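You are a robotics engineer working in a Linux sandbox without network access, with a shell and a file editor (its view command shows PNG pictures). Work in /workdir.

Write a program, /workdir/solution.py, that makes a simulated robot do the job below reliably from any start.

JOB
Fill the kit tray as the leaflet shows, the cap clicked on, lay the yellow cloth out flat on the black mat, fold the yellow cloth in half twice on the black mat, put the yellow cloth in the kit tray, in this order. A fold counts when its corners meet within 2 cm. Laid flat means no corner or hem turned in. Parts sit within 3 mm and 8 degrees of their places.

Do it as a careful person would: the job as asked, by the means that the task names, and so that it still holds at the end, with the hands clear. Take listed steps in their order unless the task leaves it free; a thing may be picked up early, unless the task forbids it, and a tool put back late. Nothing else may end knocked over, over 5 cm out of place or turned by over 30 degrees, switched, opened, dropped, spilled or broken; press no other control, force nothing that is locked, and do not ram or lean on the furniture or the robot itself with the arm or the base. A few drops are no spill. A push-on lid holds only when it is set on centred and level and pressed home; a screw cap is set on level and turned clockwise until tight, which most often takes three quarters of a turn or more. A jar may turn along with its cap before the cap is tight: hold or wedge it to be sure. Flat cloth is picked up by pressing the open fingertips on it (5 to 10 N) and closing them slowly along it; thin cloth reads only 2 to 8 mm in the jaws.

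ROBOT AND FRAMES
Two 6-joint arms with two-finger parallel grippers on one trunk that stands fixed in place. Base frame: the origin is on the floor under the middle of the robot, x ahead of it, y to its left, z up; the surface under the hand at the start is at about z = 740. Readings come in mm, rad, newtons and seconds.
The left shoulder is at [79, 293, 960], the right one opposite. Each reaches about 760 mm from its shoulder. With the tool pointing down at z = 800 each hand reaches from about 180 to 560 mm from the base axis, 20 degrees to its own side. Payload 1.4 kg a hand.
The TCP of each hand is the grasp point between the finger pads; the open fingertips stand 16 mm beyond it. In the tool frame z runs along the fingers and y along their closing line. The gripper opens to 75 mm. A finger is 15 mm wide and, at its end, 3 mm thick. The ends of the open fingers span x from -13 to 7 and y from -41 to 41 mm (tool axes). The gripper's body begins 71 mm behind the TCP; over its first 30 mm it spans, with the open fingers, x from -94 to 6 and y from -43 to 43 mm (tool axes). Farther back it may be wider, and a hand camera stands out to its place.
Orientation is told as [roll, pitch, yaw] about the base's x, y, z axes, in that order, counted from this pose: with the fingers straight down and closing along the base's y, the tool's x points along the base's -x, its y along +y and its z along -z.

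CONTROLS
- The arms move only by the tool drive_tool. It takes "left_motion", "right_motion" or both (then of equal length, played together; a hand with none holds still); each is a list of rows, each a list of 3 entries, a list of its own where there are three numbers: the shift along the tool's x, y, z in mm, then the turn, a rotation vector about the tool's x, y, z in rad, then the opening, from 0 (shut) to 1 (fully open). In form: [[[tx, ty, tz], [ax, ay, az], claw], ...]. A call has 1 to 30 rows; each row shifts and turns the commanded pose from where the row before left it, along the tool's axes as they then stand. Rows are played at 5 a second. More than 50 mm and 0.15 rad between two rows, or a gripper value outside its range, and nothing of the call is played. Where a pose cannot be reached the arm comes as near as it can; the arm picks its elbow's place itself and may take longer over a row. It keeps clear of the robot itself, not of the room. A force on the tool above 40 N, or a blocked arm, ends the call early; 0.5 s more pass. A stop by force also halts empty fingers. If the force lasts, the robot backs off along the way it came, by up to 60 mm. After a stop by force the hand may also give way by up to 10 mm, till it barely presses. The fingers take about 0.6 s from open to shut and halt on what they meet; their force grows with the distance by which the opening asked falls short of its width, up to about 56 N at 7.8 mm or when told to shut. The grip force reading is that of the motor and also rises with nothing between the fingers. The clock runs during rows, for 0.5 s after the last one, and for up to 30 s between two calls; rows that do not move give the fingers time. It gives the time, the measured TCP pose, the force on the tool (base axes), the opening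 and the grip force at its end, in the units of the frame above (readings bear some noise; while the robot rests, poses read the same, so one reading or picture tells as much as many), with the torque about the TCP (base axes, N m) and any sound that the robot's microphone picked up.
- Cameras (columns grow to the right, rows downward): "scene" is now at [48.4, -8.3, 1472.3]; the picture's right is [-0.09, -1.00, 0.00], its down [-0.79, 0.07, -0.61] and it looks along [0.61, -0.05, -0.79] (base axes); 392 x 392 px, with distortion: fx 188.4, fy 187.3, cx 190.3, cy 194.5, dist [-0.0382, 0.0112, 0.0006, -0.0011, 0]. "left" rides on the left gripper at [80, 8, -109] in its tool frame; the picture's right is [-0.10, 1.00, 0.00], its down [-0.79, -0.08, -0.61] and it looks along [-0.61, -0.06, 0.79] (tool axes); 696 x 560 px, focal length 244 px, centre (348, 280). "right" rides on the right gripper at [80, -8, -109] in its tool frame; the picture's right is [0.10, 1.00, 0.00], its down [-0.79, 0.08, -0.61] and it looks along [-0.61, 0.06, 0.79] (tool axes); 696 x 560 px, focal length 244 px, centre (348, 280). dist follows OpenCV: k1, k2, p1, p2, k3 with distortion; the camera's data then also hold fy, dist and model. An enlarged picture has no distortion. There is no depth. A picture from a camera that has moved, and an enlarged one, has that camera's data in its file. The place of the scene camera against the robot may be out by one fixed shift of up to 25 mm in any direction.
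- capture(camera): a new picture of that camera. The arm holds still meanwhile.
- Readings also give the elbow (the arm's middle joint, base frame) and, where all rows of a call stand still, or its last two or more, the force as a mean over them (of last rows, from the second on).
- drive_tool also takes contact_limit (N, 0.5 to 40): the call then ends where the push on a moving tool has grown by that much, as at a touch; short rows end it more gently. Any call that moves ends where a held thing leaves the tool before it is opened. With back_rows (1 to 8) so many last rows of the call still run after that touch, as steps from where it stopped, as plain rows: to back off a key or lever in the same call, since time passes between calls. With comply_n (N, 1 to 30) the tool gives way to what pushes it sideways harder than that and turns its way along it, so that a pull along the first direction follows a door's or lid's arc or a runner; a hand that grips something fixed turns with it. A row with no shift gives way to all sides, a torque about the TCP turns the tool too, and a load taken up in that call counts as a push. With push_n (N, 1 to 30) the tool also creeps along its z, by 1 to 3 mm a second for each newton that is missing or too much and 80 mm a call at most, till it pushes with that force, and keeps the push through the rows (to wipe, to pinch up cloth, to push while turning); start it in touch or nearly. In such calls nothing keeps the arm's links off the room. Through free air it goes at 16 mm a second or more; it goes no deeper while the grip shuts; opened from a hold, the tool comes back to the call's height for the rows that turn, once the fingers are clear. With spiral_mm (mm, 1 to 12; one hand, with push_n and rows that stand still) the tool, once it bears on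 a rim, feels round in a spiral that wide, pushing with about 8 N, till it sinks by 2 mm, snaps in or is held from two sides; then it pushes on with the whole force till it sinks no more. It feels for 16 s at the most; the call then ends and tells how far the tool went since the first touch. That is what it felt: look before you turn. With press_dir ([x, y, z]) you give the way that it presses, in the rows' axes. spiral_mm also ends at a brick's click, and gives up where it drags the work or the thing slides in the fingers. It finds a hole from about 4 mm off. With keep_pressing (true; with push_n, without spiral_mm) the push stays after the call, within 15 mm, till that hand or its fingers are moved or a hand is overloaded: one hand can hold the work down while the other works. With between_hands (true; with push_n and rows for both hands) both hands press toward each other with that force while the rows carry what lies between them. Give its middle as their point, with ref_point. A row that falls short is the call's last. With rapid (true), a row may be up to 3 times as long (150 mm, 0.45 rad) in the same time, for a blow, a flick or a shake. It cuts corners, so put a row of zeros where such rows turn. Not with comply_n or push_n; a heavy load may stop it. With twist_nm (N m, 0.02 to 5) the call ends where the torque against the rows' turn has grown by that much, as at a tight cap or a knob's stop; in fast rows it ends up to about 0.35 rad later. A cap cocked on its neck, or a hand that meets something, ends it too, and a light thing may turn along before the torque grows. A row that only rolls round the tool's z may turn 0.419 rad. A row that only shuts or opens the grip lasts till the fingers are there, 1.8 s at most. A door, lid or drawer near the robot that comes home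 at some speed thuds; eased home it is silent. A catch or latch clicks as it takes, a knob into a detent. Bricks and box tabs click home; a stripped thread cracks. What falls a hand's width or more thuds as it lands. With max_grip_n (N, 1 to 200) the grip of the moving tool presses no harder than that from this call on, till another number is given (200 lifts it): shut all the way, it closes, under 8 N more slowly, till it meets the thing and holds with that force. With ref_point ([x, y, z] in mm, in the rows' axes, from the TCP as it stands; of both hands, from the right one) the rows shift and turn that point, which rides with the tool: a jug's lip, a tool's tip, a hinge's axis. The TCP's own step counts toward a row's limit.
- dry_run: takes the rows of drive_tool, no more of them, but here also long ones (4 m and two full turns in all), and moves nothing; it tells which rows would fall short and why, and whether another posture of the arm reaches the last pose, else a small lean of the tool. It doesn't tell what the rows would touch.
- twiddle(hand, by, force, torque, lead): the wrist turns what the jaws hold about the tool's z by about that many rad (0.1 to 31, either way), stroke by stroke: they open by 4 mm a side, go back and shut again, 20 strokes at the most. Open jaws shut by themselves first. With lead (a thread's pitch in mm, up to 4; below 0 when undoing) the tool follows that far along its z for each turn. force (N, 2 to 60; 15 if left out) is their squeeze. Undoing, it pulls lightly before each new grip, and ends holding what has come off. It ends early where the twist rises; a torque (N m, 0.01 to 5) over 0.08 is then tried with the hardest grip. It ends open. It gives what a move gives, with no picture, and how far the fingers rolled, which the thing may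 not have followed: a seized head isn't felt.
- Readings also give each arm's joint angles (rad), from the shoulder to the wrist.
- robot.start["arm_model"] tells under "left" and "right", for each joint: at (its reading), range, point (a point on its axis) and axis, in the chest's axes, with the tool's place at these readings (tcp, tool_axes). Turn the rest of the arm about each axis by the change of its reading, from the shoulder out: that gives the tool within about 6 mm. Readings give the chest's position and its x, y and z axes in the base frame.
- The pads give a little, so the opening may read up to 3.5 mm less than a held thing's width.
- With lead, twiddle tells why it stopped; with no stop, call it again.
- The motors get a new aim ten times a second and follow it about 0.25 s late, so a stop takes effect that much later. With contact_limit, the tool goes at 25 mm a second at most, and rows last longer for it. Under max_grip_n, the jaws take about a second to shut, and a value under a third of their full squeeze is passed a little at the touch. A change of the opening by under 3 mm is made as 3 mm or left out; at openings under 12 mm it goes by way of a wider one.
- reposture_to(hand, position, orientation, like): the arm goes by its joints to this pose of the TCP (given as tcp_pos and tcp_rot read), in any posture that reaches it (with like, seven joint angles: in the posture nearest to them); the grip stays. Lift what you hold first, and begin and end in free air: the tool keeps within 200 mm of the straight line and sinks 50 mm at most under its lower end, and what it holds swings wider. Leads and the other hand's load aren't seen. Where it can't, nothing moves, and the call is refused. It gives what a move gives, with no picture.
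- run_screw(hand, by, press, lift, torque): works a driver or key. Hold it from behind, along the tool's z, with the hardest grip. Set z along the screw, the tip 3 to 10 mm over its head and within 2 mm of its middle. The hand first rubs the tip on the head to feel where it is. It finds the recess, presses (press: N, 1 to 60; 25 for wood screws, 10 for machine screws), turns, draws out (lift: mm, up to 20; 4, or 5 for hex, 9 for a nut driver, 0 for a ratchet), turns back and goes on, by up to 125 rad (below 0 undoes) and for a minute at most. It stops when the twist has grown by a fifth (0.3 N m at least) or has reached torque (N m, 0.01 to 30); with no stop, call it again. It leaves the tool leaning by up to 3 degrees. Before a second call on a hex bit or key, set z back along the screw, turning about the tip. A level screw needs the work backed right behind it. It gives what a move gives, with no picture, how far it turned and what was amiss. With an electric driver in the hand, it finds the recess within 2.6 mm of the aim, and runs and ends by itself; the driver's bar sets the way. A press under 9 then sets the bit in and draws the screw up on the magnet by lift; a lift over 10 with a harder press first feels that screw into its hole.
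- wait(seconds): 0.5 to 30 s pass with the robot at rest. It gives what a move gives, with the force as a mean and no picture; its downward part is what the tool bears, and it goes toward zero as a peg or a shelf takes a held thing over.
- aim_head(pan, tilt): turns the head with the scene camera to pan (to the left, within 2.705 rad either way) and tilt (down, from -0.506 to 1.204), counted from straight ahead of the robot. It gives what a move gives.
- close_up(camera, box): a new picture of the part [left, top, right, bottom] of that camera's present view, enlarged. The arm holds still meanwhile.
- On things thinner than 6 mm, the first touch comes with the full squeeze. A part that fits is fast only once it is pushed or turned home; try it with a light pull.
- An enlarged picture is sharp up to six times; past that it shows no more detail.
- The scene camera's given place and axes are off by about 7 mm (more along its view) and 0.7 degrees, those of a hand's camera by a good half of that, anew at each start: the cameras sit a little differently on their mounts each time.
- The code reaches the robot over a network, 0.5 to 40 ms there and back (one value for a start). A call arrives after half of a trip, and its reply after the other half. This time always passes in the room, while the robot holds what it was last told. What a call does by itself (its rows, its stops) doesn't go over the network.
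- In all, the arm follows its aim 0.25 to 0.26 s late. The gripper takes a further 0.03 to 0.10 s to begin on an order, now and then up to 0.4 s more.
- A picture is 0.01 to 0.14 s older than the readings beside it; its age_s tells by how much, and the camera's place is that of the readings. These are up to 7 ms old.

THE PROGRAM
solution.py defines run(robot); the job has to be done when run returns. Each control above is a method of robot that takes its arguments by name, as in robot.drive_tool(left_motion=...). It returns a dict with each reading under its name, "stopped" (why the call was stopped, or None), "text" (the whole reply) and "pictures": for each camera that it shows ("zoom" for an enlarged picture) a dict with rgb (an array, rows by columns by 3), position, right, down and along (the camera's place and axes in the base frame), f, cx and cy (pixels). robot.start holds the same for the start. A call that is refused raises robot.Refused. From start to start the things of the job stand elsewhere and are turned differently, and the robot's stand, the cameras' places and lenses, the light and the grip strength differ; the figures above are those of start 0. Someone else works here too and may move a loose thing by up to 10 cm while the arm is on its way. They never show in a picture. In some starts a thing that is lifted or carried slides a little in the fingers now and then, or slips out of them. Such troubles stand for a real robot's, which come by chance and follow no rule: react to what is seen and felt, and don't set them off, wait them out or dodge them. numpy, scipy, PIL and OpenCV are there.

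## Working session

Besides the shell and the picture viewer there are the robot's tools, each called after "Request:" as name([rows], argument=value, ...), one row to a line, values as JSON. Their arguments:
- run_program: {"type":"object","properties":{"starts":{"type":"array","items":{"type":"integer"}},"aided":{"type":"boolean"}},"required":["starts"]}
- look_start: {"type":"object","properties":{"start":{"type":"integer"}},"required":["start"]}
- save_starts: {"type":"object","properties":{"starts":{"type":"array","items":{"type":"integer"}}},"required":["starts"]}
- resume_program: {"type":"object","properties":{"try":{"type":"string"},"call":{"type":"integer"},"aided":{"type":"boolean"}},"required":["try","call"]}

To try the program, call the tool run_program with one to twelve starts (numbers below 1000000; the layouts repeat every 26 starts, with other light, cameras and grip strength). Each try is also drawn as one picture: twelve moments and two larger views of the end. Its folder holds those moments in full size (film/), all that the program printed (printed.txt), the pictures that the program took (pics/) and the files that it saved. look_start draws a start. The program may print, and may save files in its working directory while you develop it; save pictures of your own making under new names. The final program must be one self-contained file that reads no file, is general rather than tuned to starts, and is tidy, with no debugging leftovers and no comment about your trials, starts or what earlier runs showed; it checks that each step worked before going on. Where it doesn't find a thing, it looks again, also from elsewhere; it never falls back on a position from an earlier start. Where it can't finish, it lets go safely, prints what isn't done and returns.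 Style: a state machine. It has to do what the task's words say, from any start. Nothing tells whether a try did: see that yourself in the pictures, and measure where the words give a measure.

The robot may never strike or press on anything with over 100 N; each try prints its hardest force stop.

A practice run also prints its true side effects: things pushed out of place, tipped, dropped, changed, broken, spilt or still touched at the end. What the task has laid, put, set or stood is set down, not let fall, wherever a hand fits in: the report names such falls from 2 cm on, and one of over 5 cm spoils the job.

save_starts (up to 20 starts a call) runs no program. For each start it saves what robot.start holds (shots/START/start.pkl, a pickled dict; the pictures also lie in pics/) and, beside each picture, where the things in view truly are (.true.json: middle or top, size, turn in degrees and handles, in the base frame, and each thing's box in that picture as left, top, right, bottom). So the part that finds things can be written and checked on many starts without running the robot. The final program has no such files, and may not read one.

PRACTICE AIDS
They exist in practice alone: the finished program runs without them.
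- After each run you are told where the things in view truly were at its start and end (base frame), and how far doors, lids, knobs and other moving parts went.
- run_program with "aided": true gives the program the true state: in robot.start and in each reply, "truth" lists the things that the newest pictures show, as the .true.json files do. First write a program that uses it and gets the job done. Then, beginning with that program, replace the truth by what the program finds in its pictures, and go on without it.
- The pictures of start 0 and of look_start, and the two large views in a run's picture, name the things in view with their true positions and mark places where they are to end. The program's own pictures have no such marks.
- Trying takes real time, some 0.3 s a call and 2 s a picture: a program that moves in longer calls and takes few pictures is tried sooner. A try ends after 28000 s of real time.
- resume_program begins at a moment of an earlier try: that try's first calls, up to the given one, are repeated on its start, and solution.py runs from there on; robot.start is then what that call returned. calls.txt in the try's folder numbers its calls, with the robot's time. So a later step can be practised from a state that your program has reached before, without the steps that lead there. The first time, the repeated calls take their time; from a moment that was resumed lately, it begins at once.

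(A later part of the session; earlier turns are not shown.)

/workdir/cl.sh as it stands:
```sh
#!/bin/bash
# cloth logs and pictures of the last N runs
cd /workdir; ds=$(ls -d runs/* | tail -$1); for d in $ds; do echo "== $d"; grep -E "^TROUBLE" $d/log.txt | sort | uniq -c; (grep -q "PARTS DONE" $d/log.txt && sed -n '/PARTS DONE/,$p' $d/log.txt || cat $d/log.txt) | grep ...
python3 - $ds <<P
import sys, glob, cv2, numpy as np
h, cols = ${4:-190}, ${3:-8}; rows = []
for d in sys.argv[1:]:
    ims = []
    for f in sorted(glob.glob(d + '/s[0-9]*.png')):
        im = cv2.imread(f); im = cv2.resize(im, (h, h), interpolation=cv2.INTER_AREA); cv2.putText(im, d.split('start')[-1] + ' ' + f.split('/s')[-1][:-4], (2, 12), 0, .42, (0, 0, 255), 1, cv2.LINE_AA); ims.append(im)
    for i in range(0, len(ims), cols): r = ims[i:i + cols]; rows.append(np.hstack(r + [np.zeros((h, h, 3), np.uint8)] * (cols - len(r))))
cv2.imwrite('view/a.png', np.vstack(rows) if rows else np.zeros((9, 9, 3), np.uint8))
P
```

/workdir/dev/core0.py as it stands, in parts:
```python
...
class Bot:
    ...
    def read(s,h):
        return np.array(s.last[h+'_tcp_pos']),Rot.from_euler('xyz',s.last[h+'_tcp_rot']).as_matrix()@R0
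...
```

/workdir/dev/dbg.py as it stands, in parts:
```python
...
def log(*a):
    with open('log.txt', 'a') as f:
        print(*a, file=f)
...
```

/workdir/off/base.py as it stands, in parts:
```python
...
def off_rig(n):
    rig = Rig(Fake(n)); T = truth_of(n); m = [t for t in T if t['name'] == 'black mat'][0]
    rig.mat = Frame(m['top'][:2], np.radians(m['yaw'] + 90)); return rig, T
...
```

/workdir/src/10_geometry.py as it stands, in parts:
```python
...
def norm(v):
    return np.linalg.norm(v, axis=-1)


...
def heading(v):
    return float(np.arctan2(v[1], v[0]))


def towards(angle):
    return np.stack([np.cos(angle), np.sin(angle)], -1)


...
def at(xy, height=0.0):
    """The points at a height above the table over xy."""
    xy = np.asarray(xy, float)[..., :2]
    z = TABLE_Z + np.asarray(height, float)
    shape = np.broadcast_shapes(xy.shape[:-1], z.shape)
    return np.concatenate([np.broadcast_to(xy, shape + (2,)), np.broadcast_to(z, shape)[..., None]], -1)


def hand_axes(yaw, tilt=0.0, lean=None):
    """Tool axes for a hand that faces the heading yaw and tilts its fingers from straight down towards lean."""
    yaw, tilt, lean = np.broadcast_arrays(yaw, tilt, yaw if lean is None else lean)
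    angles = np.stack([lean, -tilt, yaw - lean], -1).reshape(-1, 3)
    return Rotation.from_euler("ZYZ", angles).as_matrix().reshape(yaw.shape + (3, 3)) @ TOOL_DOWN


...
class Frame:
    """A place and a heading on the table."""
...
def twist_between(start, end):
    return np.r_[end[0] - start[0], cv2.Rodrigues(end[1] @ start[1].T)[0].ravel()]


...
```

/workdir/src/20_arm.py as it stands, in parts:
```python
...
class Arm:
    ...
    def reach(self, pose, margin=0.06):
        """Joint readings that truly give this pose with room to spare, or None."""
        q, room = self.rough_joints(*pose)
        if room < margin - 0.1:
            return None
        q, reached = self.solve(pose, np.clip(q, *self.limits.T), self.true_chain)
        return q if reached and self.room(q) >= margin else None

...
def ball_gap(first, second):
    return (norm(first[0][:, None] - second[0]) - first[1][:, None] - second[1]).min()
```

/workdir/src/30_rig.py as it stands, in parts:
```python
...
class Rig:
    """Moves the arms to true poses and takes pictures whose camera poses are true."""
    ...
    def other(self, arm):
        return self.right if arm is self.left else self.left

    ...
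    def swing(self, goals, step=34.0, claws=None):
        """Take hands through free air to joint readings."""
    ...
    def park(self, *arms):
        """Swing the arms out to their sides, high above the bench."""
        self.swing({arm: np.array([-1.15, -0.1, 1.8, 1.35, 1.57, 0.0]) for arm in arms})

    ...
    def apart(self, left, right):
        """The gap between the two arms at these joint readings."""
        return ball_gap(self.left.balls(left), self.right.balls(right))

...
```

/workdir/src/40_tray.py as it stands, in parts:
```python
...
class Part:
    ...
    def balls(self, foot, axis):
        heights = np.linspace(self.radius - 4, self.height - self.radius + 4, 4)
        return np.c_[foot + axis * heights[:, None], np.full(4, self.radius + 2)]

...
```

```bash
cd /workdir; ./cl.sh 3 "gap|^#|CRASH|Error|TROUBLE|peek" 8 230; grep -h -i "reach\|force" runs/13[678]*/spy.txt | cut -c1-260
```

```text
== runs/136_start53
   peek 41 [213.24 358.  ] True
#1 call 9 area 19972 sides [232. 207. 140.  40.] diag [153. 258.] nicks [ 1.4 21.   5.9 17.8] bulge 40.8
   gap 1.7 left turn -1.62 [[  20.  160.]
#2 call 31 area 33327 sides [121. 410. 240. 153.] diag [369. 245.] nicks [  4.5   6.4 106.2   7. ] bulge 32.8 worth 0.15 hem 0.43 chord 249
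   gaps 2.3 2.2 width 188 span 154 turn -0.13 lane [0. 0.] 0.0 (1,280) [42.0,42.0]
#3 call 62 area 49725 sides [126. 251. 264. 285.] diag [281. 363.] nicks [ 5.2  1.5  4.  27.5] bulge 17.2 worth 0.7 hem 0.95 chord 244
   gaps 2.3 2.3 width 157 span 154 turn 0.6 lane [0. 0.] 0.0 (-1,330) [42.0,42.0]
#4 call 95 area 62814 sides [255. 263. 251. 232.] diag [342. 364.] nicks [26.8  9.5  1.3  2.3] bulge 22.5 worth 0.65 hem 0.88 chord 252
   gaps 2.0 2.2 width 156 span 155 turn -0.02 lane [0. 0.] 0.0 (-1,330) [42.0,42.0]
#5 call 127 area 63135 sides [254. 257. 249. 243.] diag [350. 359.] nicks [28.4  2.7  1.9  2. ] bulge 25.1 worth 0.69 hem 0.91 chord 250
   gaps 2.1 2.3 width 155 span 154 turn 0.06 lane [0. 0.] 0.0 (-1,330) [42.0,42.0]
#6 call 157 area 63689 sides [255. 258. 251. 243.] diag [349. 363.] nicks [25.8  3.6  1.1  3. ] bulge 23.5 worth 0.58 hem 0.86 chord 251
   gaps 2.0 2.3 width 157 span 154 turn 0.05 lane [0. 0.] 0.0 (-1,330) [42.0,42.0]
#7 call 187 area 65113 sides [254. 254. 251. 251.] diag [354. 361.] nicks [4.  0.1 1.4 3. ] bulge 4.2
== runs/137_start43
#1 call 6 area 17458 sides [269. 114.  18. 312.] diag [298. 111.] nicks [59.8  1.7  7.7 22.4] bulge 172.9
   gap 2.2 left turn -1.36 [[  20. -220.]
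#2 call 28 area 51300 sides [230. 172. 252. 279.] diag [357. 287.] nicks [21.8  8.7  9.8  3.7] bulge 15.2 worth 0.62 hem 0.78 chord 247
   gaps 2.2 2.2 width 154 span 154 turn 0.93 lane [ 60. -38.] 0.0 (1,280) [42.0,42.0]
#3 call 61 area 56713 sides [255. 225. 243. 216.] diag [338. 326.] nicks [3.  2.1 6.3 4.3] bulge 25.4 worth 0.44 hem 0.66 chord 251
   gaps 2.2 2.2 width 155 span 154 turn -0.09 lane [  0. -38.] 0.0 (-1,330) [42.0,42.0]
#4 call 93 area 57733 sides [257. 239. 248. 206.] diag [348. 323.] nicks [3.5 0.3 1.4 1.9] bulge 14.5 worth 0.63 hem 0.94 chord 250
   gaps 2.0 2.2 width 157 span 154 turn 0.06 lane [  0. -38.] 0.0 (-1,330) [42.0,42.0]
#5 call 126 area 64979 sides [256. 252. 252. 249.] diag [358. 355.] nicks [2.2 0.8 0.9 5.6] bulge 7.5 worth 0.59 hem 0.9 chord 252
   gaps 2.2 2.2 width 160 span 154 turn 0.06 lane [  0. -38.] 0.0 (-1,330) [42.0,42.0]
#6 call 156 area 64669 sides [255. 251. 252. 251.] diag [357. 357.] nicks [ 1.1  1.   0.3 17.1] bulge 13.9 worth 0.51 hem 0.82 chord 254
   gaps 2.2 2.4 width 160 span 155 turn 0.05 lane [  0. -38.] 0.0 (-1,330) [42.0,42.0]
#7 call 186 area 65101 sides [255. 251. 252. 251.] diag [358. 356.] nicks [3.1 1.1 0.8 5.9] bulge 6.5 worth 0.58 hem 0.93 chord 251
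   gaps 2.2 2.2 width 160 span 154 turn 0.04 lane [  0. -38.] 0.0 (-1,330) [42.0,42.0]
#8 call 216 area 65051 sides [256. 252. 253. 252.] diag [358. 358.] nicks [ 2.8  0.8  1.5 16.5] bulge 13.7 worth 0.47 hem 0.83 chord 254
== runs/138_start55
      1 TROUBLE the left hand cannot reach [ 215. -212.  755.]
#1 call 6 area 20870 sides [198. 126.  60. 239.] diag [269. 147.] nicks [18.6  2.6 23.1  5.9] bulge 49.0 worth 0.09 hem 0.39 chord 209
#2 call 45 area 21585 sides [198. 116.  84. 240.] diag [281. 141.] nicks [17.9  1.7 32.5  3.9] bulge 42.5 worth 0.02 hem 0.27 chord 188
   gap 2.2 right turn -0.59 [[-112.  197.]
#3 call 80 area 34922 sides [218. 242. 228. 141.] diag [189. 353.] nicks [ 1.7  3.5 19.2 19.6] bulge 31.4 worth 0.11 hem 0.5 chord 245
   gaps 2.3 1.9 width 188 span 154 turn 0.92 lane [20. 38.] 0.8 (1,280) [42.0,52.0]
#4 call 125 area 44824 sides [278. 101. 280. 285.] diag [374. 255.] nicks [38.5  1.5 15.7 10.9] bulge 20.4 worth 0.29 hem 0.54 chord 248
   gaps 2.6 2.3 width 160 span 154 turn 1.99 lane [20. 38.] 0.8 (1,280) [42.0,42.0]
#5 call 161 area 51981 sides [222. 226. 213. 252.] diag [345. 300.] nicks [ 7.2  5.8 23.4  6. ] bulge 21.5 worth 0.25 hem 0.51 chord 245
   gaps 2.4 2.4 width 155 span 154 turn 0.03 lane [20. 38.] 0.8 (1,280) [42.0,42.0]
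#6 call 191 area 61433 sides [235. 235. 251. 257.] diag [344. 347.] nicks [3.1 0.6 4.2 5.2] bulge 19.1 worth 0.5 hem 0.86 chord 251
   gaps 1.4 2.2 width 164 span 154 turn 0.17 lane [20. -0.] 0.8 (-1,280) [42.0,42.0]
TROUBLE the left hand cannot reach [ 215. -212.  755.]
#7 call 227 area 21832 sides [246. 127. 182.  88.] diag [189. 278.] nicks [0.7 0.4 1.  8.8] bulge 18.8 worth 0.14 hem 0.38 chord 212
   gaps 2.8 2.2 width 146 span 154 turn 0.31 lane [-0. 38.] 0.8 (-1,330) [42.0,42.0]
   peek 148 [ 210.95 -155.69] True
#8 call 265 area 34463 sides [272. 225. 164. 161.] diag [316. 231.] nicks [18.3 13.1 44.5  5.4] bulge 32.3 worth 0.47 hem 0.69 chord 252
9 404.1 drive_tool {'left_motion': 4}  left hand out of reach, approached as far as the arm can: row 3 (row 3: the arm would meet the other arm; short by 8.0 mm and 0.0 rad) [[550.4, 64.5, 820.3], 42.0, [-5.0, 2.4, 0.6]]
10 404.8 drive_tool {'left_motion': 2}  left hand out of reach, approached as far as the arm can: row 1 (row 1: the arm would meet the other arm; short by 17.0 mm and 0.0 rad) [[549.9, 64.8, 818.6], 42.0, [-2.5, 2.2, 0.5]]
11 405.6 drive_tool {'left_motion': 10}  left hand out of reach, approached as far as the arm can: row 1 (row 1: the arm would meet the other arm; short by 6.0 mm and 0.0 rad) [[549.9, 64.8, 818.6], 42.0, [-2.7, 1.0, 0.1]]
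12 406.3 drive_tool {'left_motion': 3}  left hand out of reach, approached as far as the arm can: row 1 (row 1: the arm would meet the other arm; short by 47.0 mm and 0.052 rad) [[549.9, 64.7, 818.6], 42.0, [-3.2, 1.0, 1.1]]
13 407.1 drive_tool {'left_motion': 8}  left hand out of reach, approached as far as the arm can: row 1 (row 1: the arm would meet the other arm; short by 49.0 mm and 0.052 rad) [[549.9, 64.7, 818.6], 42.0, [-2.8, 1.0, 1.3]]
15 409.1 drive_tool {'left_motion': 5}  left hand out of reach, approached as far as the arm can: row 1 (row 1: the arm would meet the other arm; short by 43.0 mm and 0.052 rad) [[550.0, 64.7, 818.7], 0.0, [-2.4, 1.3, 0.4]]
16 409.8 drive_tool {'left_motion': 3}  left hand out of reach, approached as far as the arm can: row 1 (row 1: the arm would meet the other arm; short by 17.0 mm and 0.0 rad) [[550.1, 64.6, 818.4], 0.0, [-2.3, 0.5, 1.0]]
17 411.1 drive_tool {'left_motion': 2}  left hand out of reach, approached as far as the arm can: row 1 (row 1: the arm would meet the other arm; short by 12.0 mm and 0.0 rad) [[550.1, 64.6, 818.4], 52.4, [-1.7, 1.6, 0.6]]
21 413.6 drive_tool {'left_motion': 1}  left hand out of reach, approached as far as the arm can: row 1 (row 1: the arm would meet the other arm; short by 6.0 mm and 0.017 rad) [[559.9, 64.2, 776.1], 52.4, [1.2, 1.2, 1.3]]
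22 414.3 drive_tool {'left_motion': 1}  left hand out of reach, approached as far as the arm can: row 1 (row 1: the arm would meet the other arm; short by 11.0 mm and 0.017 rad) [[559.8, 64.2, 776.0], 52.4, [-1.1, 0.9, 0.9]]
23 415.1 drive_tool {'left_motion': 1}  left hand out of reach, approached as far as the arm can: row 1 (row 1: the arm would meet the other arm; short by 12.0 mm and 0.017 rad) [[559.8, 64.2, 775.9], 52.4, [-0.5, -0.4, 1.7]]
24 415.8 drive_tool {'left_motion': 1}  left hand out of reach, approached as far as the arm can: row 1 (row 1: the arm would meet the other arm; short by 12.0 mm and 0.017 rad) [[559.8, 64.2, 775.9], 52.4, [-1.0, 0.8, 1.6]]
25 416.6 drive_tool {'left_motion': 3}  left hand out of reach, approached as far as the arm can: row 1 (row 1: the arm would meet the other arm; short by 23.0 mm and 0.07 rad) [[560.2, 63.9, 775.3], 52.4, [6.8, -2.6, -0.3]]
26 417.6 drive_tool {'left_motion': 3} stopped in row 3 (left hand): the force on the tool passed its limit at 40 N (the readings are from after the stop); the commanded pose is now the measured one stops so far: 1, the hardest at 40 N | stopped in row 3 (left
27 418.3 drive_tool {'left_motion': 8}  left hand out of reach, approached as far as the arm can: row 1 (row 1: the arm would meet the other arm; short by 8.0 mm and 0.017 rad) | stops so far: 1, the hardest at 40 N [[551.2, 63.8, 762.2], 52.4, [-7.4, 4.1, 8.5
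28 419.3 drive_tool {'left_motion': 5} stopped in row 3 (left hand): the force on the tool passed its limit at 40 N (the readings are from after the stop); the commanded pose is now the measured one stops so far: 2, the hardest at 40 N | stopped in row 3 (left
29 420.1 drive_tool {'left_motion': 1}  left hand out of reach, approached as far as the arm can: row 1 (row 1: the arm would meet the other arm; short by 18.0 mm and 0.052 rad) | stops so far: 2, the hardest at 40 N [[561.1, 56.5, 764.1], 0.0, [-0.7, 0.1, 0.3
30 421.3 drive_tool {'left_motion': 3}  left hand out of reach, approached as far as the arm can: row 1 (row 1: the arm would meet the other arm; short by 14.0 mm and 0.0 rad) | stops so far: 2, the hardest at 40 N [[562.3, 55.7, 764.4], 62.4, [1.6, 0.1, -0.2]
32 422.1 drive_tool {'left_motion': 5}  left hand out of reach, approached as far as the arm can: row 1 (row 1: the arm would meet the other arm; short by 18.0 mm and 0.017 rad) | stops so far: 2, the hardest at 40 N [[562.3, 55.7, 764.5], 62.4, [0.7, -1.3, -0
33 422.9 drive_tool {'left_motion': 4}  left hand out of reach, approached as far as the arm can: row 1 (row 1: the arm would meet the other arm; short by 20.0 mm and 0.017 rad) | stops so far: 2, the hardest at 40 N [[562.3, 55.7, 764.5], 62.4, [1.4, -0.9, 0.
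34 423.7 drive_tool {'left_motion': 13}  left hand out of reach, approached as far as the arm can: row 1 (row 1: the arm would meet the other arm; short by 7.0 mm and 0.0 rad) | stops so far: 2, the hardest at 40 N [[562.3, 55.6, 764.5], 62.4, [0.8, -0.7, 0.5]
35 424.4 drive_tool {'left_motion': 3}  left hand out of reach, approached as far as the arm can: row 1 (row 1: the arm would meet the other arm; short by 48.0 mm and 0.035 rad) | stops so far: 2, the hardest at 40 N [[562.3, 55.6, 764.5], 62.4, [1.0, -0.2, 0.
36 425.2 drive_tool {'left_motion': 8}  left hand out of reach, approached as far as the arm can: row 1 (row 1: the arm would meet the other arm; short by 48.0 mm and 0.035 rad) | stops so far: 2, the hardest at 40 N [[562.3, 55.6, 764.5], 62.4, [1.5, -0.6, -0
38 427.2 drive_tool {'left_motion': 5}  left hand out of reach, approached as far as the arm can: row 1 (row 1: the arm would meet the other arm; short by 45.0 mm and 0.035 rad) | stops so far: 2, the hardest at 40 N [[564.8, 54.9, 767.1], 0.0, [-4.6, 3.1, 1.6
39 427.9 drive_tool {'left_motion': 4}  left hand out of reach, approached as far as the arm can: row 1 (row 1: the arm would meet the other arm; short by 19.0 mm and 0.017 rad) | stops so far: 2, the hardest at 40 N [[564.9, 54.8, 767.1], 0.0, [-4.2, 1.9, 2.5
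40 428.6 drive_tool {'left_motion': 5}  left hand out of reach, approached as far as the arm can: row 1 (row 1: the arm would meet the other arm; short by 19.0 mm and 0.0 rad) | stops so far: 2, the hardest at 40 N [[564.9, 54.8, 767.0], 71.8, [-3.4, 1.9, 0.3]
175 652.3 drive_tool {'left_motion': 8, 'right_motion': 8}  left hand out of reach, approached as far as the arm can: row 5 (row 5: the arm would meet the other arm; short by 4.0 mm and 0.0 rad) | stops so far: 2, the hardest at 40 N [[422.0, -45.6, 766.0], 2.
202 697.9 drive_tool {'left_motion': 3}  left hand out of reach, approached as far as the arm can: row 1 (row 1: the arm would meet the robot's body; short by 25.0 mm and 0.052 rad) | stops so far: 2, the hardest at 40 N [[239.3, -164.9, 761.8], 42.1, [2.0, -1
```

View /workdir/view/a.png

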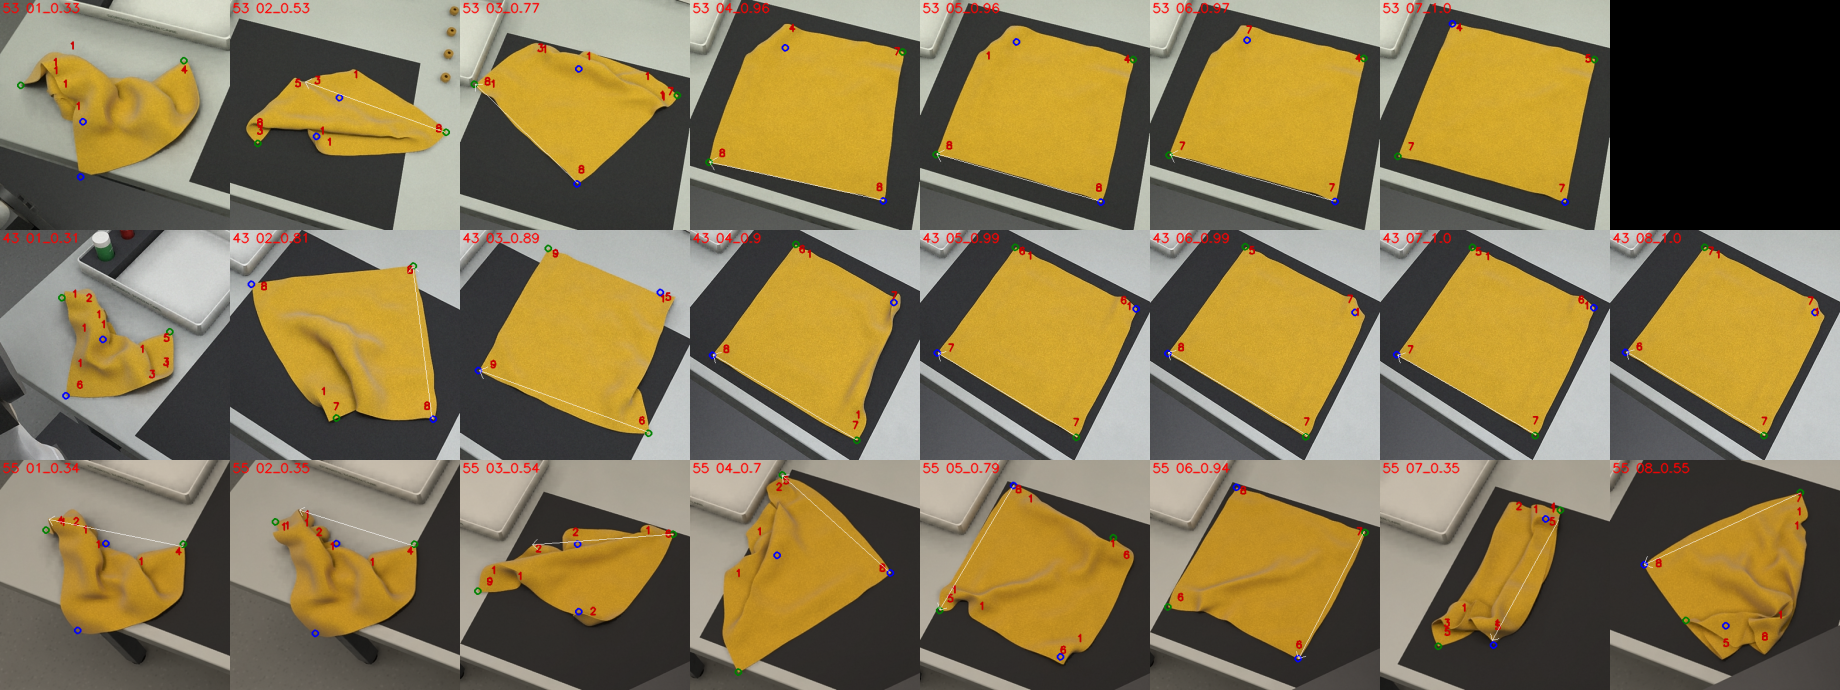

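```bash
cd /workdir; grep truth runs/136_start53/log.txt | tail -4; grep truth runs/137_start43/log.txt | tail -5;  grep "hang \[" runs/136_start53/log.txt | tail -4; grep "hang \[" runs/137_start43/log.txt | tail -4; tail -2 runs/136_start53/calls.txt | cut -c1-200; sed -n 1,182p src/20_arm.py
```

```text
  truth [[-143, 122, 2], [77, 72, 1], [126, -115, 1], [-124, -131, 1]] top 16.0 open 0.96
  truth [[-129, 127, 1], [100, 68, 1], [123, -129, 1], [-127, -124, 1]] top 14.0 open 0.96
  truth [[-133, 127, 1], [99, 72, 4], [124, -128, 1], [-128, -128, 1]] top 15.0 open 0.97
  truth [[-132, 126, 1], [124, 122, 1], [124, -130, 1], [-126, -129, 1]] top 10.0 open 1.0
  truth [[122, 91, 1], [109, -111, 1], [-126, -161, 1], [-135, 91, 1]] top 29.0 open 0.9
  truth [[126, 95, 1], [128, -153, 1], [-124, -163, 1], [-129, 92, 1]] top 14.0 open 0.99
  truth [[127, 95, 1], [110, -139, 1], [-124, -162, 1], [-130, 91, 1]] top 13.0 open 0.99
  truth [[125, 98, 1], [130, -151, 1], [-122, -163, 1], [-132, 90, 1]] top 13.0 open 1.0
  truth [[126, 96, 1], [110, -139, 1], [-124, -159, 1], [-130, 95, 1]] top 11.0 open 1.0
   hang [[213, 77, 274], [205, 79, 118], [222, -146, 122], [213, -73, 278]] top 322.0 open 0.17
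   hang [[222, 74, 276], [210, 80, 116], [219, -137, 127], [218, -76, 276]] top 324.0 open 0.19
   hang [[217, 74, 276], [208, 61, 109], [210, -152, 130], [220, -69, 275]] top 324.0 open 0.16
   hang [[218, 77, 277], [209, 88, 111], [215, -140, 116], [215, -76, 272]] top 321.0 open 0.15
   hang [[237, 88, 126], [209, -118, 116], [220, -100, 281], [224, 40, 277]] top 328.0 open 0.13
   hang [[241, 84, 121], [211, -135, 116], [218, -103, 277], [219, 51, 278]] top 325.0 open 0.15
   hang [[240, 93, 126], [208, -113, 121], [221, -104, 272], [216, 52, 281]] top 328.0 open 0.14
   hang [[240, 97, 128], [224, -132, 114], [221, -109, 270], [216, 52, 281]] top 330.0 open 0.15
478 638.2 s close_up
479 638.2 s capture

# ---------------------------------------------------------------- one arm

class Arm:
    """An arm's kinematics, with the errors of its readings as they are learnt from pictures."""

    # Joint offsets, give of the joints under the hand's weight, the arm's mount, the camera's mount.
    USUAL = np.r_[np.zeros(6), 0, 0.02, 0.03, 0.11, 0.11, 0, np.zeros(12)]
    SPREAD = np.r_[0.015, 0.015, 0.025, 0.05, 0.03, 0.07, 1e-4, 0.015, 0.02, 0.04, 0.05, 0.03,
                   20, 20, 8, 0.015, 0.02, 0.02, 5, 4, 5, 0.008, 0.008, 0.008]
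    PLAY = np.r_[[0.8] * 3, [0.002] * 3]
    STIFFNESS = np.array([80, 80, 80, 20, 20, 20]) * 1000.0
    # Balls (x, y, z, radius in the tool's axes) that cover the hand behind its fingertips, and its camera.
    HAND = np.array([[-20, -20, -45, 26], [-20, 20, -45, 26], [-18, -24, -88, 30], [-18, 24, -88, 30],
                     [-68, -24, -88, 30], [-68, 24, -88, 30], [-44, 0, -130, 38], [-44, 0, -170, 38], [-44, 0, -225, 40],
                     [10, 0, -135, 16], [45, 0, -125, 16], [84, 0, -114, 21]], float)
    FINGER = np.array([[-9, 2, 10, 7], [1, 2, 10, 7], [-16, 4, -8, 9], [-1, 4, -8, 9], [-25, 6, -28, 11], [-4, 6, -28, 11],
                       [-34, 9, -50, 15], [-8, 9, -50, 15]], float)

    def __init__(self, name, start):
        model = start["arm_model"][name]
        self.name, self.side = name, 1 if name == "left" else -1
        self.joints = [i for i, axis in enumerate(model["axis"]) if any(axis)]
        chest = np.array(start["chest position"], float)
        self.axis = unit(np.array(model["axis"])[self.joints])
        self.point = np.array(model["point"])[self.joints] + chest
        self.home = np.array(model["at"])[self.joints]
        self.limits = np.array(model["range"])[self.joints]
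        self.rest = (np.array(model["tcp"]) + chest, Rotation.from_matrix(np.array(model["tool_axes"]).T).as_matrix())
        self.base = self.point[0, :2]
        self.measure_links()
        self.error = self.USUAL.copy()
        self.doubt = np.diag(self.SPREAD ** 2)
        self.sightings, self.tip_rays = [], None
        self.q = self.home.copy()
        self.update(start)
        self.lens = View(start["pictures"][name])
        position, axes = self.reading
        self.mount = (axes.T @ (self.lens.position - position), axes.T @ self.lens.axes)
        self.friction = np.array([3.0, 11.0, 7.0, 5.0, 6.0, 4.0]) / 1000
        self.claw = self.gap / FULL_GAP
        self.load = np.empty((0, 4))
        self.rest_here()

    def rest_here(self):
        """Go on from where the hand is; the robot's own commanded pose is then known only roughly."""
        self.aim, self.lead = self.q.copy(), np.zeros(6)
        self.command, self.in_step = self.reading, False

    def relax(self):
        """Aim at where the joints are, so that the hand presses on nothing."""
        self.aim, self.lead = self.q.copy(), np.zeros(6)

    def nudge(self, turns):
        """Lead the joints that are to turn a little further than before, until they slip."""
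        senses = np.sign(turns)
        strain = np.maximum(senses * (self.aim + self.lead - self.q) + 0.0015, 0.6 * self.friction + 0.6 * np.abs(turns))
        self.aim = np.where(senses, self.q + turns, self.aim)
        self.lead = np.where(senses, senses * strain - turns, self.lead)

    def row_to(self, q, claw):
        """The next row for drive_tool; it leads each moving joint by as much as its friction holds it back."""
        moved = q - self.aim
        self.lead = self.lead + np.minimum(np.abs(moved) / 0.004, 1) * (self.friction * np.sign(moved) - self.lead)
        self.aim, self.claw = q, float(np.clip(claw, 0, 1))
        step = twist_between(self.command, self.chain(np.clip(q + self.lead, *self.limits.T))[:2])
        step = step / max(1, norm(step[:3]) / 48, norm(step[3:]) / 0.145)
        axes, self.command = self.command[1], shifted(self.command, step)
        return [(step[:3] @ axes).tolist(), (step[3:] @ axes).tolist(), self.claw]

    def give(self, q, force):
        """How far the joints' aims must lie beyond a touch at q for the hand to push with this force."""
        position, _, axes, points = self.true_chain(q)
        return np.cross(axes, position - points) @ force / self.STIFFNESS

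    def measure_links(self):
        position, tool = self.rest
        wrist = self.point[5] + self.axis[5] * ((self.point[4] - self.point[5]) @ self.axis[5])
        self.wrist = (wrist - position) @ tool
        self.lengths = norm(np.diff(np.vstack([self.point[1:4], wrist]), axis=0))
        self.home_angles = self.link_angles(position, tool)[0]
        nudged = [self.link_angles(*self.chain(q)[:2])[0] for q in self.home + 0.05 * np.eye(6)]
        self.senses = np.sign(np.diag(wrap(nudged - self.home_angles)))

    def update(self, reply):
        name = self.name
        axes = Rotation.from_euler("xyz", reply[name + "_tcp_rot"]).as_matrix() @ TOOL_DOWN
        self.reading = (np.array(reply[name + "_tcp_pos"], float), axes)
        self.q = self.solve(self.reading, np.array(reply[name + "_joint angles"])[self.joints], self.chain)[0]
        self.gap = float(reply[name + "_finger_gap"])
        self.force = np.array(reply[name + "_contact_force"], float)

    def chain(self, q):
        """TCP, tool axes, joint axes and joint points as the robot itself reckons them."""
        turn, shift = np.eye(3), np.zeros(3)
        axes, points = np.empty((6, 3)), np.empty((6, 3))
        for i, angle in enumerate(q - self.home):
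            axes[i], points[i] = turn @ self.axis[i], turn @ self.point[i] + shift
            turn = turn @ rot(self.axis[i] * angle)
            shift = points[i] - turn @ self.point[i]
        return turn @ self.rest[0] + shift, turn @ self.rest[1], axes, points

    def levers(self, q):
        position, tool, axes, points = self.chain(q)
        arms = (position + tool @ [-25, 0, -130] - points) / 1000
        return axes[:, 1] * arms[:, 0] - axes[:, 0] * arms[:, 1]

    def true_chain(self, q):
        """The same in the world, where they truly are."""
        e = self.error
        position, tool, axes, points = self.chain(q + e[:6] + e[6:12] * self.levers(q))
        turn, pivot = rot(e[15:18]), self.point[0]
        return (turn @ (position - pivot) + pivot + e[12:15], turn @ tool, axes @ turn.T,
                (points - pivot) @ turn.T + pivot + e[12:15])

    def solve(self, pose, q, chain):
        """Joint angles near q for a pose, and whether they reach it."""
        weight = np.array([1, 1, 1, 200, 200, 200.0])
        for _ in range(25):
            position, tool, axes, points = chain(q)
            miss = twist_between((position, tool), pose) * weight
            if np.abs(miss).max() < 0.05:
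                return q, True
            slope = np.vstack([np.cross(axes, position - points).T, axes.T]) * weight[:, None]
            step = np.linalg.solve(slope.T @ slope + 20 * np.eye(6), slope.T @ miss)
            moved = np.clip(q + step / max(1, np.abs(step).max() / 0.5), *self.limits.T)
            if np.abs(moved - q).max() < 2e-4:
                return moved, np.abs(miss).max() < 0.3
            q = moved
        return q, False

    def link_angles(self, position, tool):
        """The angles that the links make for any number of poses, and whether the arm is long enough."""
        wrist = position + tool @ self.wrist - self.point[0]
        azimuth = np.arctan2(wrist[..., 1], wrist[..., 0])
        out = np.stack([np.cos(azimuth), np.sin(azimuth), 0 * azimuth], -1)
        across = np.cross(UP, out)
        fingers = tool[..., 2]
        bend = np.sum(fingers * across, -1)
        hand = unit(fingers - bend[..., None] * across)
        hinge = np.cross(across, hand)
        upper, fore, palm = self.lengths
        span = wrist - palm * hand + self.point[0] - self.point[1, 2] * UP
        span = np.sum((span - np.r_[self.base, 0]) * out, -1) - norm(self.point[1, :2] - self.base), span[..., 2]
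        cosine = (span[0] ** 2 + span[1] ** 2 - upper ** 2 - fore ** 2) / (2 * upper * fore)
        elbow = np.arccos(np.clip(cosine, -1, 1))
        shoulder = np.arctan2(*span) - np.arctan2(fore * np.sin(elbow), upper + fore * np.cos(elbow))
        pitch = np.arctan2(np.sum(hand * out, -1), hand[..., 2]) - shoulder - elbow
        roll = np.arctan2(-np.sum(hinge * tool[..., 1], -1), np.sum(hinge * tool[..., 0], -1))
        return np.stack([azimuth, shoulder, elbow, pitch, np.arcsin(np.clip(bend, -1, 1)), roll], -1), np.abs(cosine) < 1

    def rough_joints(self, position, tool):
        """Joint readings, to a degree or so, for any number of true poses, and the room that they leave."""
        turn = rot(self.error[15:18])
        position = (position - self.point[0] - self.error[12:15]) @ turn + self.point[0]
        angles, within = self.link_angles(position, turn.T @ tool)
        q = self.home + self.senses * wrap(angles - self.home_angles) - self.error[:6]
        return q, np.where(within, self.room(q), -1.0)

    def reach(self, pose, margin=0.06):
        """Joint readings that truly give this pose with room to spare, or None."""
        q, room = self.rough_joints(*pose)
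        if room < margin - 0.1:
            return None
        q, reached = self.solve(pose, np.clip(q, *self.limits.T), self.true_chain)
        return q if reached and self.room(q) >= margin else None

    def room(self, q):
        """How far the joints are from their ends, and the elbow from being stretched."""
        ends = np.minimum(q - self.limits[:, 0], self.limits[:, 1] - q)
        return np.minimum(ends.min(-1), q[..., 2] - 0.3)

    @property
    def pose(self):
        return self.true_chain(self.q)[:2]

    @property
    def goal(self):
        """Where the hand was last sent."""
        return self.true_chain(self.aim)[:2]

    @property
```

```bash
cd /workdir; sed -n 200,290p src/20_arm.py | grep -v "^$" | sed -n 20,90p; cat b.sh; grep -n "def hand_axes" -A12 src/10_geometry.py;  grep -n "def ball_gap" -A6 src/*.py
```

```text
            pull = normal @ (self.USUAL - self.error)
            for q, camera, information in self.sightings:
                reckoned, slope = self.camera_slope(q)
                miss = twist_between(reckoned, camera)
                weighted = slope.T @ information / (1 + miss @ information @ miss / tolerance) ** 2
                normal, pull = normal + weighted @ slope, pull + weighted @ miss
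            if self.tip_rays is not None:
                miss = self.tip_misfit(self.error[18:])
                slope = np.zeros((len(miss), len(self.error)))
                slope[:, 18:] = np.array([(self.tip_misfit(self.error[18:] + d) - miss) / 1e-4
                                          for d in np.eye(6) * 1e-4]).T
                normal, pull = normal + slope.T @ slope, pull - slope.T @ miss
            self.doubt = np.linalg.inv(normal)
            self.error = self.error + self.doubt @ pull
    def tip_directions(self, twist):
        """Where the open fingertips' near corners lie for a camera that sits off its mount by twist."""
        position, axes = shifted(self.mount, twist)
        local = (np.array([[6.0, -38.7, TIP], [6.0, 38.7, TIP]]) - position) @ axes
        return local[:, :2] / local[:, 2:]
    def tip_misfit(self, twist):
        return (self.tip_directions(twist) - self.tip_rays).ravel() / 0.001
    def fingers(self, gap):
        """Corner points, in the tool's axes, of the two fingers and of the gripper's body."""
        finger = np.array([[6, 0, TIP], [6, 3, TIP], [-13, 0, TIP], [-13, 3, TIP],
                           [8, 0, -62], [8, 20, -62], [-50, 0, -62], [-50, 20, -62]]) + [0, gap / 2, 0]
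        body = np.array(list(itertools.product([8, -94], [-58, 58], [-62, -135])), float)
        return finger, finger * [1, -1, 1], body
    def outline(self, pose, gap=FULL_GAP):
        """Points on the fingers, the gripper's body and the camera, in the world."""
        camera = self.mount[0] + np.array(list(itertools.product([-22, 22], repeat=3)))
        return pose[0] + np.vstack(self.fingers(gap) + (camera,)) @ pose[1].T
    def hulls(self):
        """Point sets whose convex hulls cover the whole arm as it stands."""
        position, tool, _, points = self.true_chain(self.q)
        cube = np.array(list(itertools.product([-1, 1], repeat=3)), float)
        hulls = [position + part @ tool.T for part in self.fingers(self.gap)]
        mount = position + tool @ [-10, 0, -125]
        links = [(points[0], points[1], 50), (points[1], points[2], 42), (points[2], points[3], 50),
                 (points[3], points[4], 42), (points[4], position + tool @ [-44, 0, -100], 32),
                 (mount, position + tool @ self.mount[0], 20)]
        return hulls + [np.vstack([a + cube * size, b + cube * size]) for a, b, size in links]
    @classmethod
    def hand_balls(cls, gap):
        """Like HAND, with the fingers as they stand at this gap."""
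        finger = cls.FINGER + [0, gap / 2, 0, 0]
        return np.vstack([finger, finger * [1, -1, 1, 1], cls.HAND[2:]])
    def balls(self, q, gap=None):
        """Centres and radii of balls that cover the arm; they fit the fingers closely if their gap is given."""
        position, tool, _, points = self.true_chain(q)
        links = np.vstack([np.linspace(points[1], points[2], 5), np.linspace(points[2], points[3], 7)[1:], points[4]])
        hand = np.vstack([self.HAND, [0, 0, 0, 25]]) if gap is None else self.hand_balls(gap)
        return (np.vstack([links, position + hand[:, :3] @ tool.T]), np.r_[np.full(len(links) - 1, 42.0), 50, hand[:, 3]])
def ball_gap(first, second):
    return (norm(first[0][:, None] - second[0]) - first[1][:, None] - second[1]).min()
#!/bin/bash
cd /workdir; cat src/*.py "$@" > solution.py; python3 -m py_compile solution.py
54:def hand_axes(yaw, tilt=0.0, lean=None):
55-    """Tool axes for a hand that faces the heading yaw and tilts its fingers from straight down towards lean."""
56-    yaw, tilt, lean = np.broadcast_arrays(yaw, tilt, yaw if lean is None else lean)
57-    angles = np.stack([lean, -tilt, yaw - lean], -1).reshape(-1, 3)
58-    return Rotation.from_euler("ZYZ", angles).as_matrix().reshape(yaw.shape + (3, 3)) @ TOOL_DOWN
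59-
60-
61-def grid(*ranges):
62-    """All combinations of the values, as one flat array for each range."""
63-    return [values.ravel() for values in np.meshgrid(*ranges, indexing="ij")]
64-
65-
66-def box_corners(half):
src/20_arm.py:283:def ball_gap(first, second):
src/20_arm.py-284-    return (norm(first[0][:, None] - second[0]) - first[1][:, None] - second[1]).min()
src/20_arm.py-285-
```

```bash
cd /workdir; cat > dev/k1.py <<'E'
import re
@guard
def run(robot):
    rig = Rig(robot); R = np.random.default_rng(1); out = []
    for arm in rig.arms: arm.error[:] = 0
    t0 = time.time()
    while len(out) < 320:
        mid = np.array([R.uniform(300, 560), R.uniform(-200, 200)]); line = towards(np.pi / 2 + R.uniform(-1.4, 1.4)); h = R.choice([20, 60, 200, 280])
        poses = {}
        for arm in rig.arms:
            yaw = heading(mid - arm.base) + R.uniform(-1.2, 1.2) if R.random() < .5 else heading(line) - np.pi / 2 + R.uniform(-.5, .5)
            axes = hand_axes(yaw, R.uniform(0, 0.9), yaw + R.uniform(-1, 1))
            poses[arm] = [(at(mid + arm.side * line * d / 2, h), axes) for d in np.arange(300, 39, -10)]
        qs = {arm: [arm.reach(p, 0.03) for p in poses[arm]] for arm in rig.arms}
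        n = next((i for i in range(27) if qs[rig.left][i] is None or qs[rig.right][i] is None), 27)
        if n < 3: continue
        gaps = [rig.apart(qs[rig.left][i], qs[rig.right][i]) for i in range(n)]
        if gaps[0] < 70 or min(gaps) > 0: continue
        motions = {}
        for arm in rig.arms:
            cur, rows = arm.reading, []
            for p in poses[arm][:n]:
                t = twist_between(cur, p); rows.append([(t[:3] @ cur[1]).tolist(), (t[3:] @ cur[1]).tolist(), 0.56]); cur = p
            motions[arm.name + '_motion'] = rows
        try: txt = robot.dry_run(**motions)['text']
        except robot.Refused as e: txt = str(e)
        out.append(dict(q=[qs[arm][:n] for arm in rig.arms], gaps=gaps, text=txt))
        if len(out) < 3: log(txt[:900])
    pickle.dump(out, open('k1.pkl', 'wb'))
E
./b.sh dev/dbg.py dev/k1.py
```

```text
(no output)
```

Request:
run_program(starts=[0])

```text
start 0: the program ran to its end; ended at 35 s after 320 calls; force stops 0; side effects: none; picture: runs/139_start0/film.png
truly, at the start (base frame, mm): screen spray middle [591.0, -108.0, 784.0], turned 45.0 degrees; dust brush middle [651.0, -20.0, 776.0], turned -88.0 degrees; swab tube middle [415.0, -90.0, 773.0], turned 63.0 degrees; spray cap middle [590.0, -185.0, 753.0], turned 167.0 degrees; yellow cloth middle [351.0, 150.0, 757.0], its own corners [[366.0, 262.0, 742.0], [384.0, 178.0, 741.0], [425.0, 74.0, 741.0], [253.0, 154.0, 741.0]], 32% lying open; black mat top [422.0, -135.0, 740.0], turned -90.0 degrees; kit tray top [545.0, 154.0, 744.0], turned -90.0 degrees; kit tray middle [545.0, 185.0, 755.0], turned -90.0 degrees; thumb nut middle [555.0, -355.0, 745.0], turned -90.0 degrees; thumb nut middle [607.0, -355.0, 745.0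], turned -90.0 degrees
truly, at the end (base frame, mm): screen spray middle [591.0, -108.0, 784.0], turned 45.0 degrees; dust brush middle [651.0, -20.0, 776.0], turned -88.0 degrees; swab tube middle [415.0, -90.0, 773.0], turned 63.0 degrees; spray cap middle [590.0, -185.0, 753.0], turned 167.0 degrees; yellow cloth middle [351.0, 150.0, 757.0], its own corners [[366.0, 262.0, 742.0], [384.0, 178.0, 741.0], [425.0, 74.0, 741.0], [253.0, 154.0, 741.0]], 32% lying open; black mat top [422.0, -135.0, 740.0], turned -90.0 degrees; kit tray top [545.0, 154.0, 744.0], turned -90.0 degrees; kit tray middle [545.0, 185.0, 755.0], turned -90.0 degrees; thumb nut middle [555.0, -355.0, 745.0], turned -90.0 degrees; thumb nut middle [607.0, -355.0, 745.0], turned -90.0 degrees
```

```bash
cd /workdir; cat runs/139_start0/log.txt | cut -c1-900; cat off/base.py | head -20
```

```text
every row is in reach
every row is in reach
import glob, pickle, json, sys
for f in sorted(glob.glob('/workdir/src/*.py')): exec(compile(open(f).read(), f, 'exec'))
exec(open('/workdir/dev/dbg.py').read())
class Fake:
    def __init__(s, n): s.start = pickle.load(open(f'/workdir/shots/{n}/start.pkl', 'rb'))
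def truth_of(n):
    d = json.load(open(f'/workdir/shots/{n}/pics/000_scene.true.json')); return d if isinstance(d, list) else d.get('things', d)
def off_rig(n):
    rig = Rig(Fake(n)); T = truth_of(n); m = [t for t in T if t['name'] == 'black mat'][0]
    rig.mat = Frame(m['top'][:2], np.radians(m['yaw'] + 90)); return rig, T
LAYOUTS = [0, 1, 4, 7, 8, 15, 17, 20, 23, 3, 13, 16, 24]
```

```bash
cd /workdir; cat > off/k1.py <<'E'
exec(open('off/base.py').read())
import re, collections
D = pickle.load(open('runs/139_start0/k1.pkl', 'rb'))
print(collections.Counter(re.sub(r'[\d.]+', '#', d['text'])[:110] for d in D).most_common(8))
for d in D:
    if 'other arm' in d['text']: print(d['text'][:500]); print(np.round(d['gaps'])); break
E
python3 off/k1.py
```

```text
[('every row is in reach', 205), ('left hand would fall short: row # (row #: the arm would meet the other arm; short by # mm and # rad; another p', 30), ('left hand would fall short: row # (row #: the arm would meet the other arm; short by # mm and # rad; no clear ', 23), ('right hand would fall short: row # (row #: the arm would meet the other arm; short by # mm and # rad; another ', 14), ('right hand would fall short: row #, #, #, #, #, #, #, #, #, #, #, #, #, #, #, #, #, #, #, #, #, #, #, #, #, #,', 12), ('left hand would fall short: row #, #, #, #, #, #, #, #, #, #, #, #, #, #, #, #, #, #, #, #, #, #, #, #, #, #, ', 11), ("left hand would fall short: row #, #, #, #, #, #, #, # (row #: the arm would meet the robot's body; short by #", 2), ('right hand would fall short: row # (row #: the arm would meet the other arm; short by # mm and # rad; no clear', 2)]
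left hand would fall short: row 23 (row 23: the arm would meet the other arm; short by 4.0 mm and 0.0 rad; no clear posture reaches the last pose from here; it does with the tool turned by [-0.192, -0.017, -0.192] rad about the base axes)
[190. 180. 170. 160. 150. 140. 129. 119. 109.  99.  90.  80.  71.  61.  52.  43.  35.  26.  18.  11.   4.  -3. -11. -19. -25. -34. -40.]
```

```bash
cd /workdir; cat > dev/k1.py <<'E'
import re
@guard
def run(robot):
    rig = Rig(robot); R = np.random.default_rng(1); out = []; rig.mat = Frame([420, 0], 0)
    for arm in rig.arms: arm.error[:] = 0
    def draw(arm, xy, line, h):
        yaw = heading(xy - arm.base) + R.uniform(-1.2, 1.2) if R.random() < .5 else heading(line) - np.pi / 2 + R.uniform(-.5, .5)
        return hand_axes(yaw, R.uniform(0, 0.9), yaw + R.uniform(-1, 1))
    rig.park(*rig.arms)
    for rep in range(50):
        still, mover = rig.arms[::1 if rep < 25 else -1]
        if rep == 25: rig.park(*rig.arms)
        while True:
            xy = np.array([R.uniform(280, 560), R.uniform(-150, 150) + still.side * 50]); line = towards(np.pi / 2 + R.uniform(-1.4, 1.4)); h = R.choice([190, 230, 280])
            q = still.reach((at(xy, h), draw(still, xy, line, h)), .1)
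            if q is not None: break
        try: rig.swing({still: q}, claws={still: .56, mover: .56})
        except Trouble as e: log(e); continue
        got = 0
        for _ in range(400):
            way = towards(heading(line) + R.uniform(-.5, .5)) * mover.side; axes = draw(mover, xy + way * 150, line, h); dz = R.choice([0, 0, -50, 50])
            poses = [(at(xy + way * d, h + dz), axes) for d in np.arange(300, 39, -10)]
            qs = [mover.reach(p, 0.03) for p in poses]; n = next((i for i in range(27) if qs[i] is None), 27)
            if n < 3: continue
            gaps = [ball_gap(still.balls(still.q), mover.balls(qs[i])) for i in range(n)]
            if gaps[0] < 70 or min(gaps) > 0: continue
            cur, rows = mover.reading, []
            for p in poses[:n]:
                t = twist_between(cur, p); rows.append([(t[:3] @ cur[1]).tolist(), (t[3:] @ cur[1]).tolist(), 0.56]); cur = p
            try: txt = robot.dry_run(**{mover.name + '_motion': rows})['text']
            except robot.Refused as e: txt = str(e)
            out.append(dict(still=still.name, sq=still.q.copy(), q=qs[:n], gaps=gaps, text=txt, g=(still.gap, mover.gap))); got += 1
            if got >= 7: break
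    pickle.dump(out, open('k1.pkl', 'wb'))
E
./b.sh dev/dbg.py dev/k1.py
```

```text
(no output)
```

Request:
run_program(starts=[0], aided=true)

```text
start 0: the program ran to its end; ended at 180 s after 391 calls; force stops 0; side effects: none; picture: runs/140_start0/film.png
truly, at the start (base frame, mm): screen spray middle [591.0, -108.0, 784.0], turned 45.0 degrees; dust brush middle [651.0, -20.0, 776.0], turned -88.0 degrees; swab tube middle [415.0, -90.0, 773.0], turned 63.0 degrees; spray cap middle [590.0, -185.0, 753.0], turned 167.0 degrees; yellow cloth middle [351.0, 150.0, 757.0], its own corners [[366.0, 262.0, 742.0], [384.0, 178.0, 741.0], [425.0, 74.0, 741.0], [253.0, 154.0, 741.0]], 32% lying open; black mat top [422.0, -135.0, 740.0], turned -90.0 degrees; kit tray top [545.0, 154.0, 744.0], turned -90.0 degrees; kit tray middle [545.0, 185.0, 755.0], turned -90.0 degrees; thumb nut middle [555.0, -355.0, 745.0], turned -90.0 degrees; thumb nut middle [607.0, -355.0, 745.0], turned -90.0 degrees
truly, at the end (base frame, mm): screen spray middle [591.0, -108.0, 784.0], turned 45.0 degrees; dust brush middle [651.0, -20.0, 776.0], turned -88.0 degrees; swab tube middle [415.0, -90.0, 773.0], turned 63.0 degrees; spray cap middle [590.0, -185.0, 753.0], turned 167.0 degrees; yellow cloth middle [351.0, 150.0, 757.0], its own corners [[366.0, 262.0, 742.0], [384.0, 178.0, 741.0], [425.0, 74.0, 741.0], [253.0, 154.0, 741.0]], 32% lying open; black mat top [422.0, -135.0, 740.0], turned -90.0 degrees; kit tray top [545.0, 154.0, 744.0], turned -90.0 degrees; kit tray middle [545.0, 185.0, 755.0], turned -90.0 degrees
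```

```bash
cd /workdir; cat runs/140_start0/log.txt 2>/dev/null | head; cat > off/k1.py <<'E'
exec(open('off/base.py').read())
import re, collections
D = pickle.load(open('runs/140_start0/k1.pkl', 'rb')); rig, T = off_rig(0)
for a in rig.arms: a.error[:] = 0
res = []
for d in D:
    m = re.search(r'\(row (\d+): the arm would meet the other arm; short by ([\d.]+)', d['text'])
    still = rig.left if d['still'] == 'left' else rig.right; mover = rig.other(still)
    if not m: res.append((min(d['gaps']), None)); continue
    i, short = int(m[1]) - 1, float(m[2])
    if i == 0: continue
    q = d['q'][i] + (d['q'][i - 1] - d['q'][i]) * min(short / 10, 1)
    A, B = still.balls(d['sq'], 42), mover.balls(q, 42); g = norm(A[0][:, None] - B[0]) - A[1][:, None] - B[1]
    res.append((ball_gap(still.balls(d['sq']), mover.balls(q)), (round(g.min()), *[int(k) for k in np.unravel_index(g.argmin(), g.shape)], short)))
print(len(D), 'never', sorted(round(r[0]) for r in res if r[1] is None))
hit = sorted([r for r in res if r[1]], key=lambda r: -r[0]); print(np.percentile([r[0] for r in hit], [0, 10, 50, 90, 97, 100]), np.percentile([r[1][0] for r in hit], [0, 10, 50, 90, 97, 100]))
for r in hit[:30]: print(round(r[0]), r[1])
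E
python3 off/k1.py
```

```text
337 never [-85, -83, -81, -81, -79, -79, -79, -79, -78, -78, -77, -77, -76, -74, -74, -73, -71, -67, -65, -64, -64, -63, -63, -62, -62, -61, -60, -58, -58, -58, -58, -58, -57, -57, -56, -56, -56, -55, -55, -54, -53, -53, -52, -51, -51, -51, -49, -48, -48, -48, -47, -47, -46, -44, -43, -41, -39, -38, -37, -36, -36, -36, -35, -35, -34, -34, -34, -34, -34, -33, -33, -33, -33, -32, -32, -32, -32, -32, -31, -31, -30, -29, -29, -27, -27, -26, -25, -25, -23, -22, -22, -22, -21, -21, -20, -20, -20, -19, -19, -18, -17, -17, -17, -16, -16, -16, -15, -15, -15, -14, -14, -13, -13, -13, -12, -12, -12, -11, -11, -11, -10, -10, -10, -10, -10, -10, -10, -10, -10, -10, -9, -9, -9, -9, -9, -9, -9, -9, -9, -9, -9, -9, -8, -8, -8, -7, -6, -5, -5, -3, -3, -2, -2]
[-46.59 -26.08  -9.18   8.32  16.46  25.96] [-47.   -26.    -8.     8.    16.53  26.  ]
26 (26, 30, 11, 10.0)
24 (24, 11, 10, 7.0)
22 (22, 11, 10, 8.0)
19 (19, 30, 11, 7.0)
19 (19, 11, 11, 9.0)
18 (18, 11, 10, 10.0)
15 (15, 11, 11, 6.0)
15 (15, 32, 11, 9.0)
15 (15, 11, 30, 5.0)
14 (14, 11, 11, 5.0)
14 (14, 11, 10, 12.0)
13 (13, 31, 11, 10.0)
12 (12, 11, 11, 5.0)
10 (10, 11, 34, 4.0)
10 (10, 11, 30, 9.0)
9 (9, 33, 11, 6.0)
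9 (9, 11, 11, 10.0)
9 (9, 11, 30, 6.0)
8 (8, 34, 11, 8.0)
8 (8, 11, 11, 5.0)
6 (6, 34, 11, 6.0)
5 (5, 11, 32, 5.0)
5 (5, 37, 11, 4.0)
5 (5, 30, 11, 11.0)
5 (5, 11, 11, 9.0)
4 (4, 34, 11, 12.0)
4 (4, 11, 11, 6.0)
3 (3, 34, 11, 7.0)
3 (3, 30, 29, 10.0)
3 (3, 37, 29, 6.0)
```

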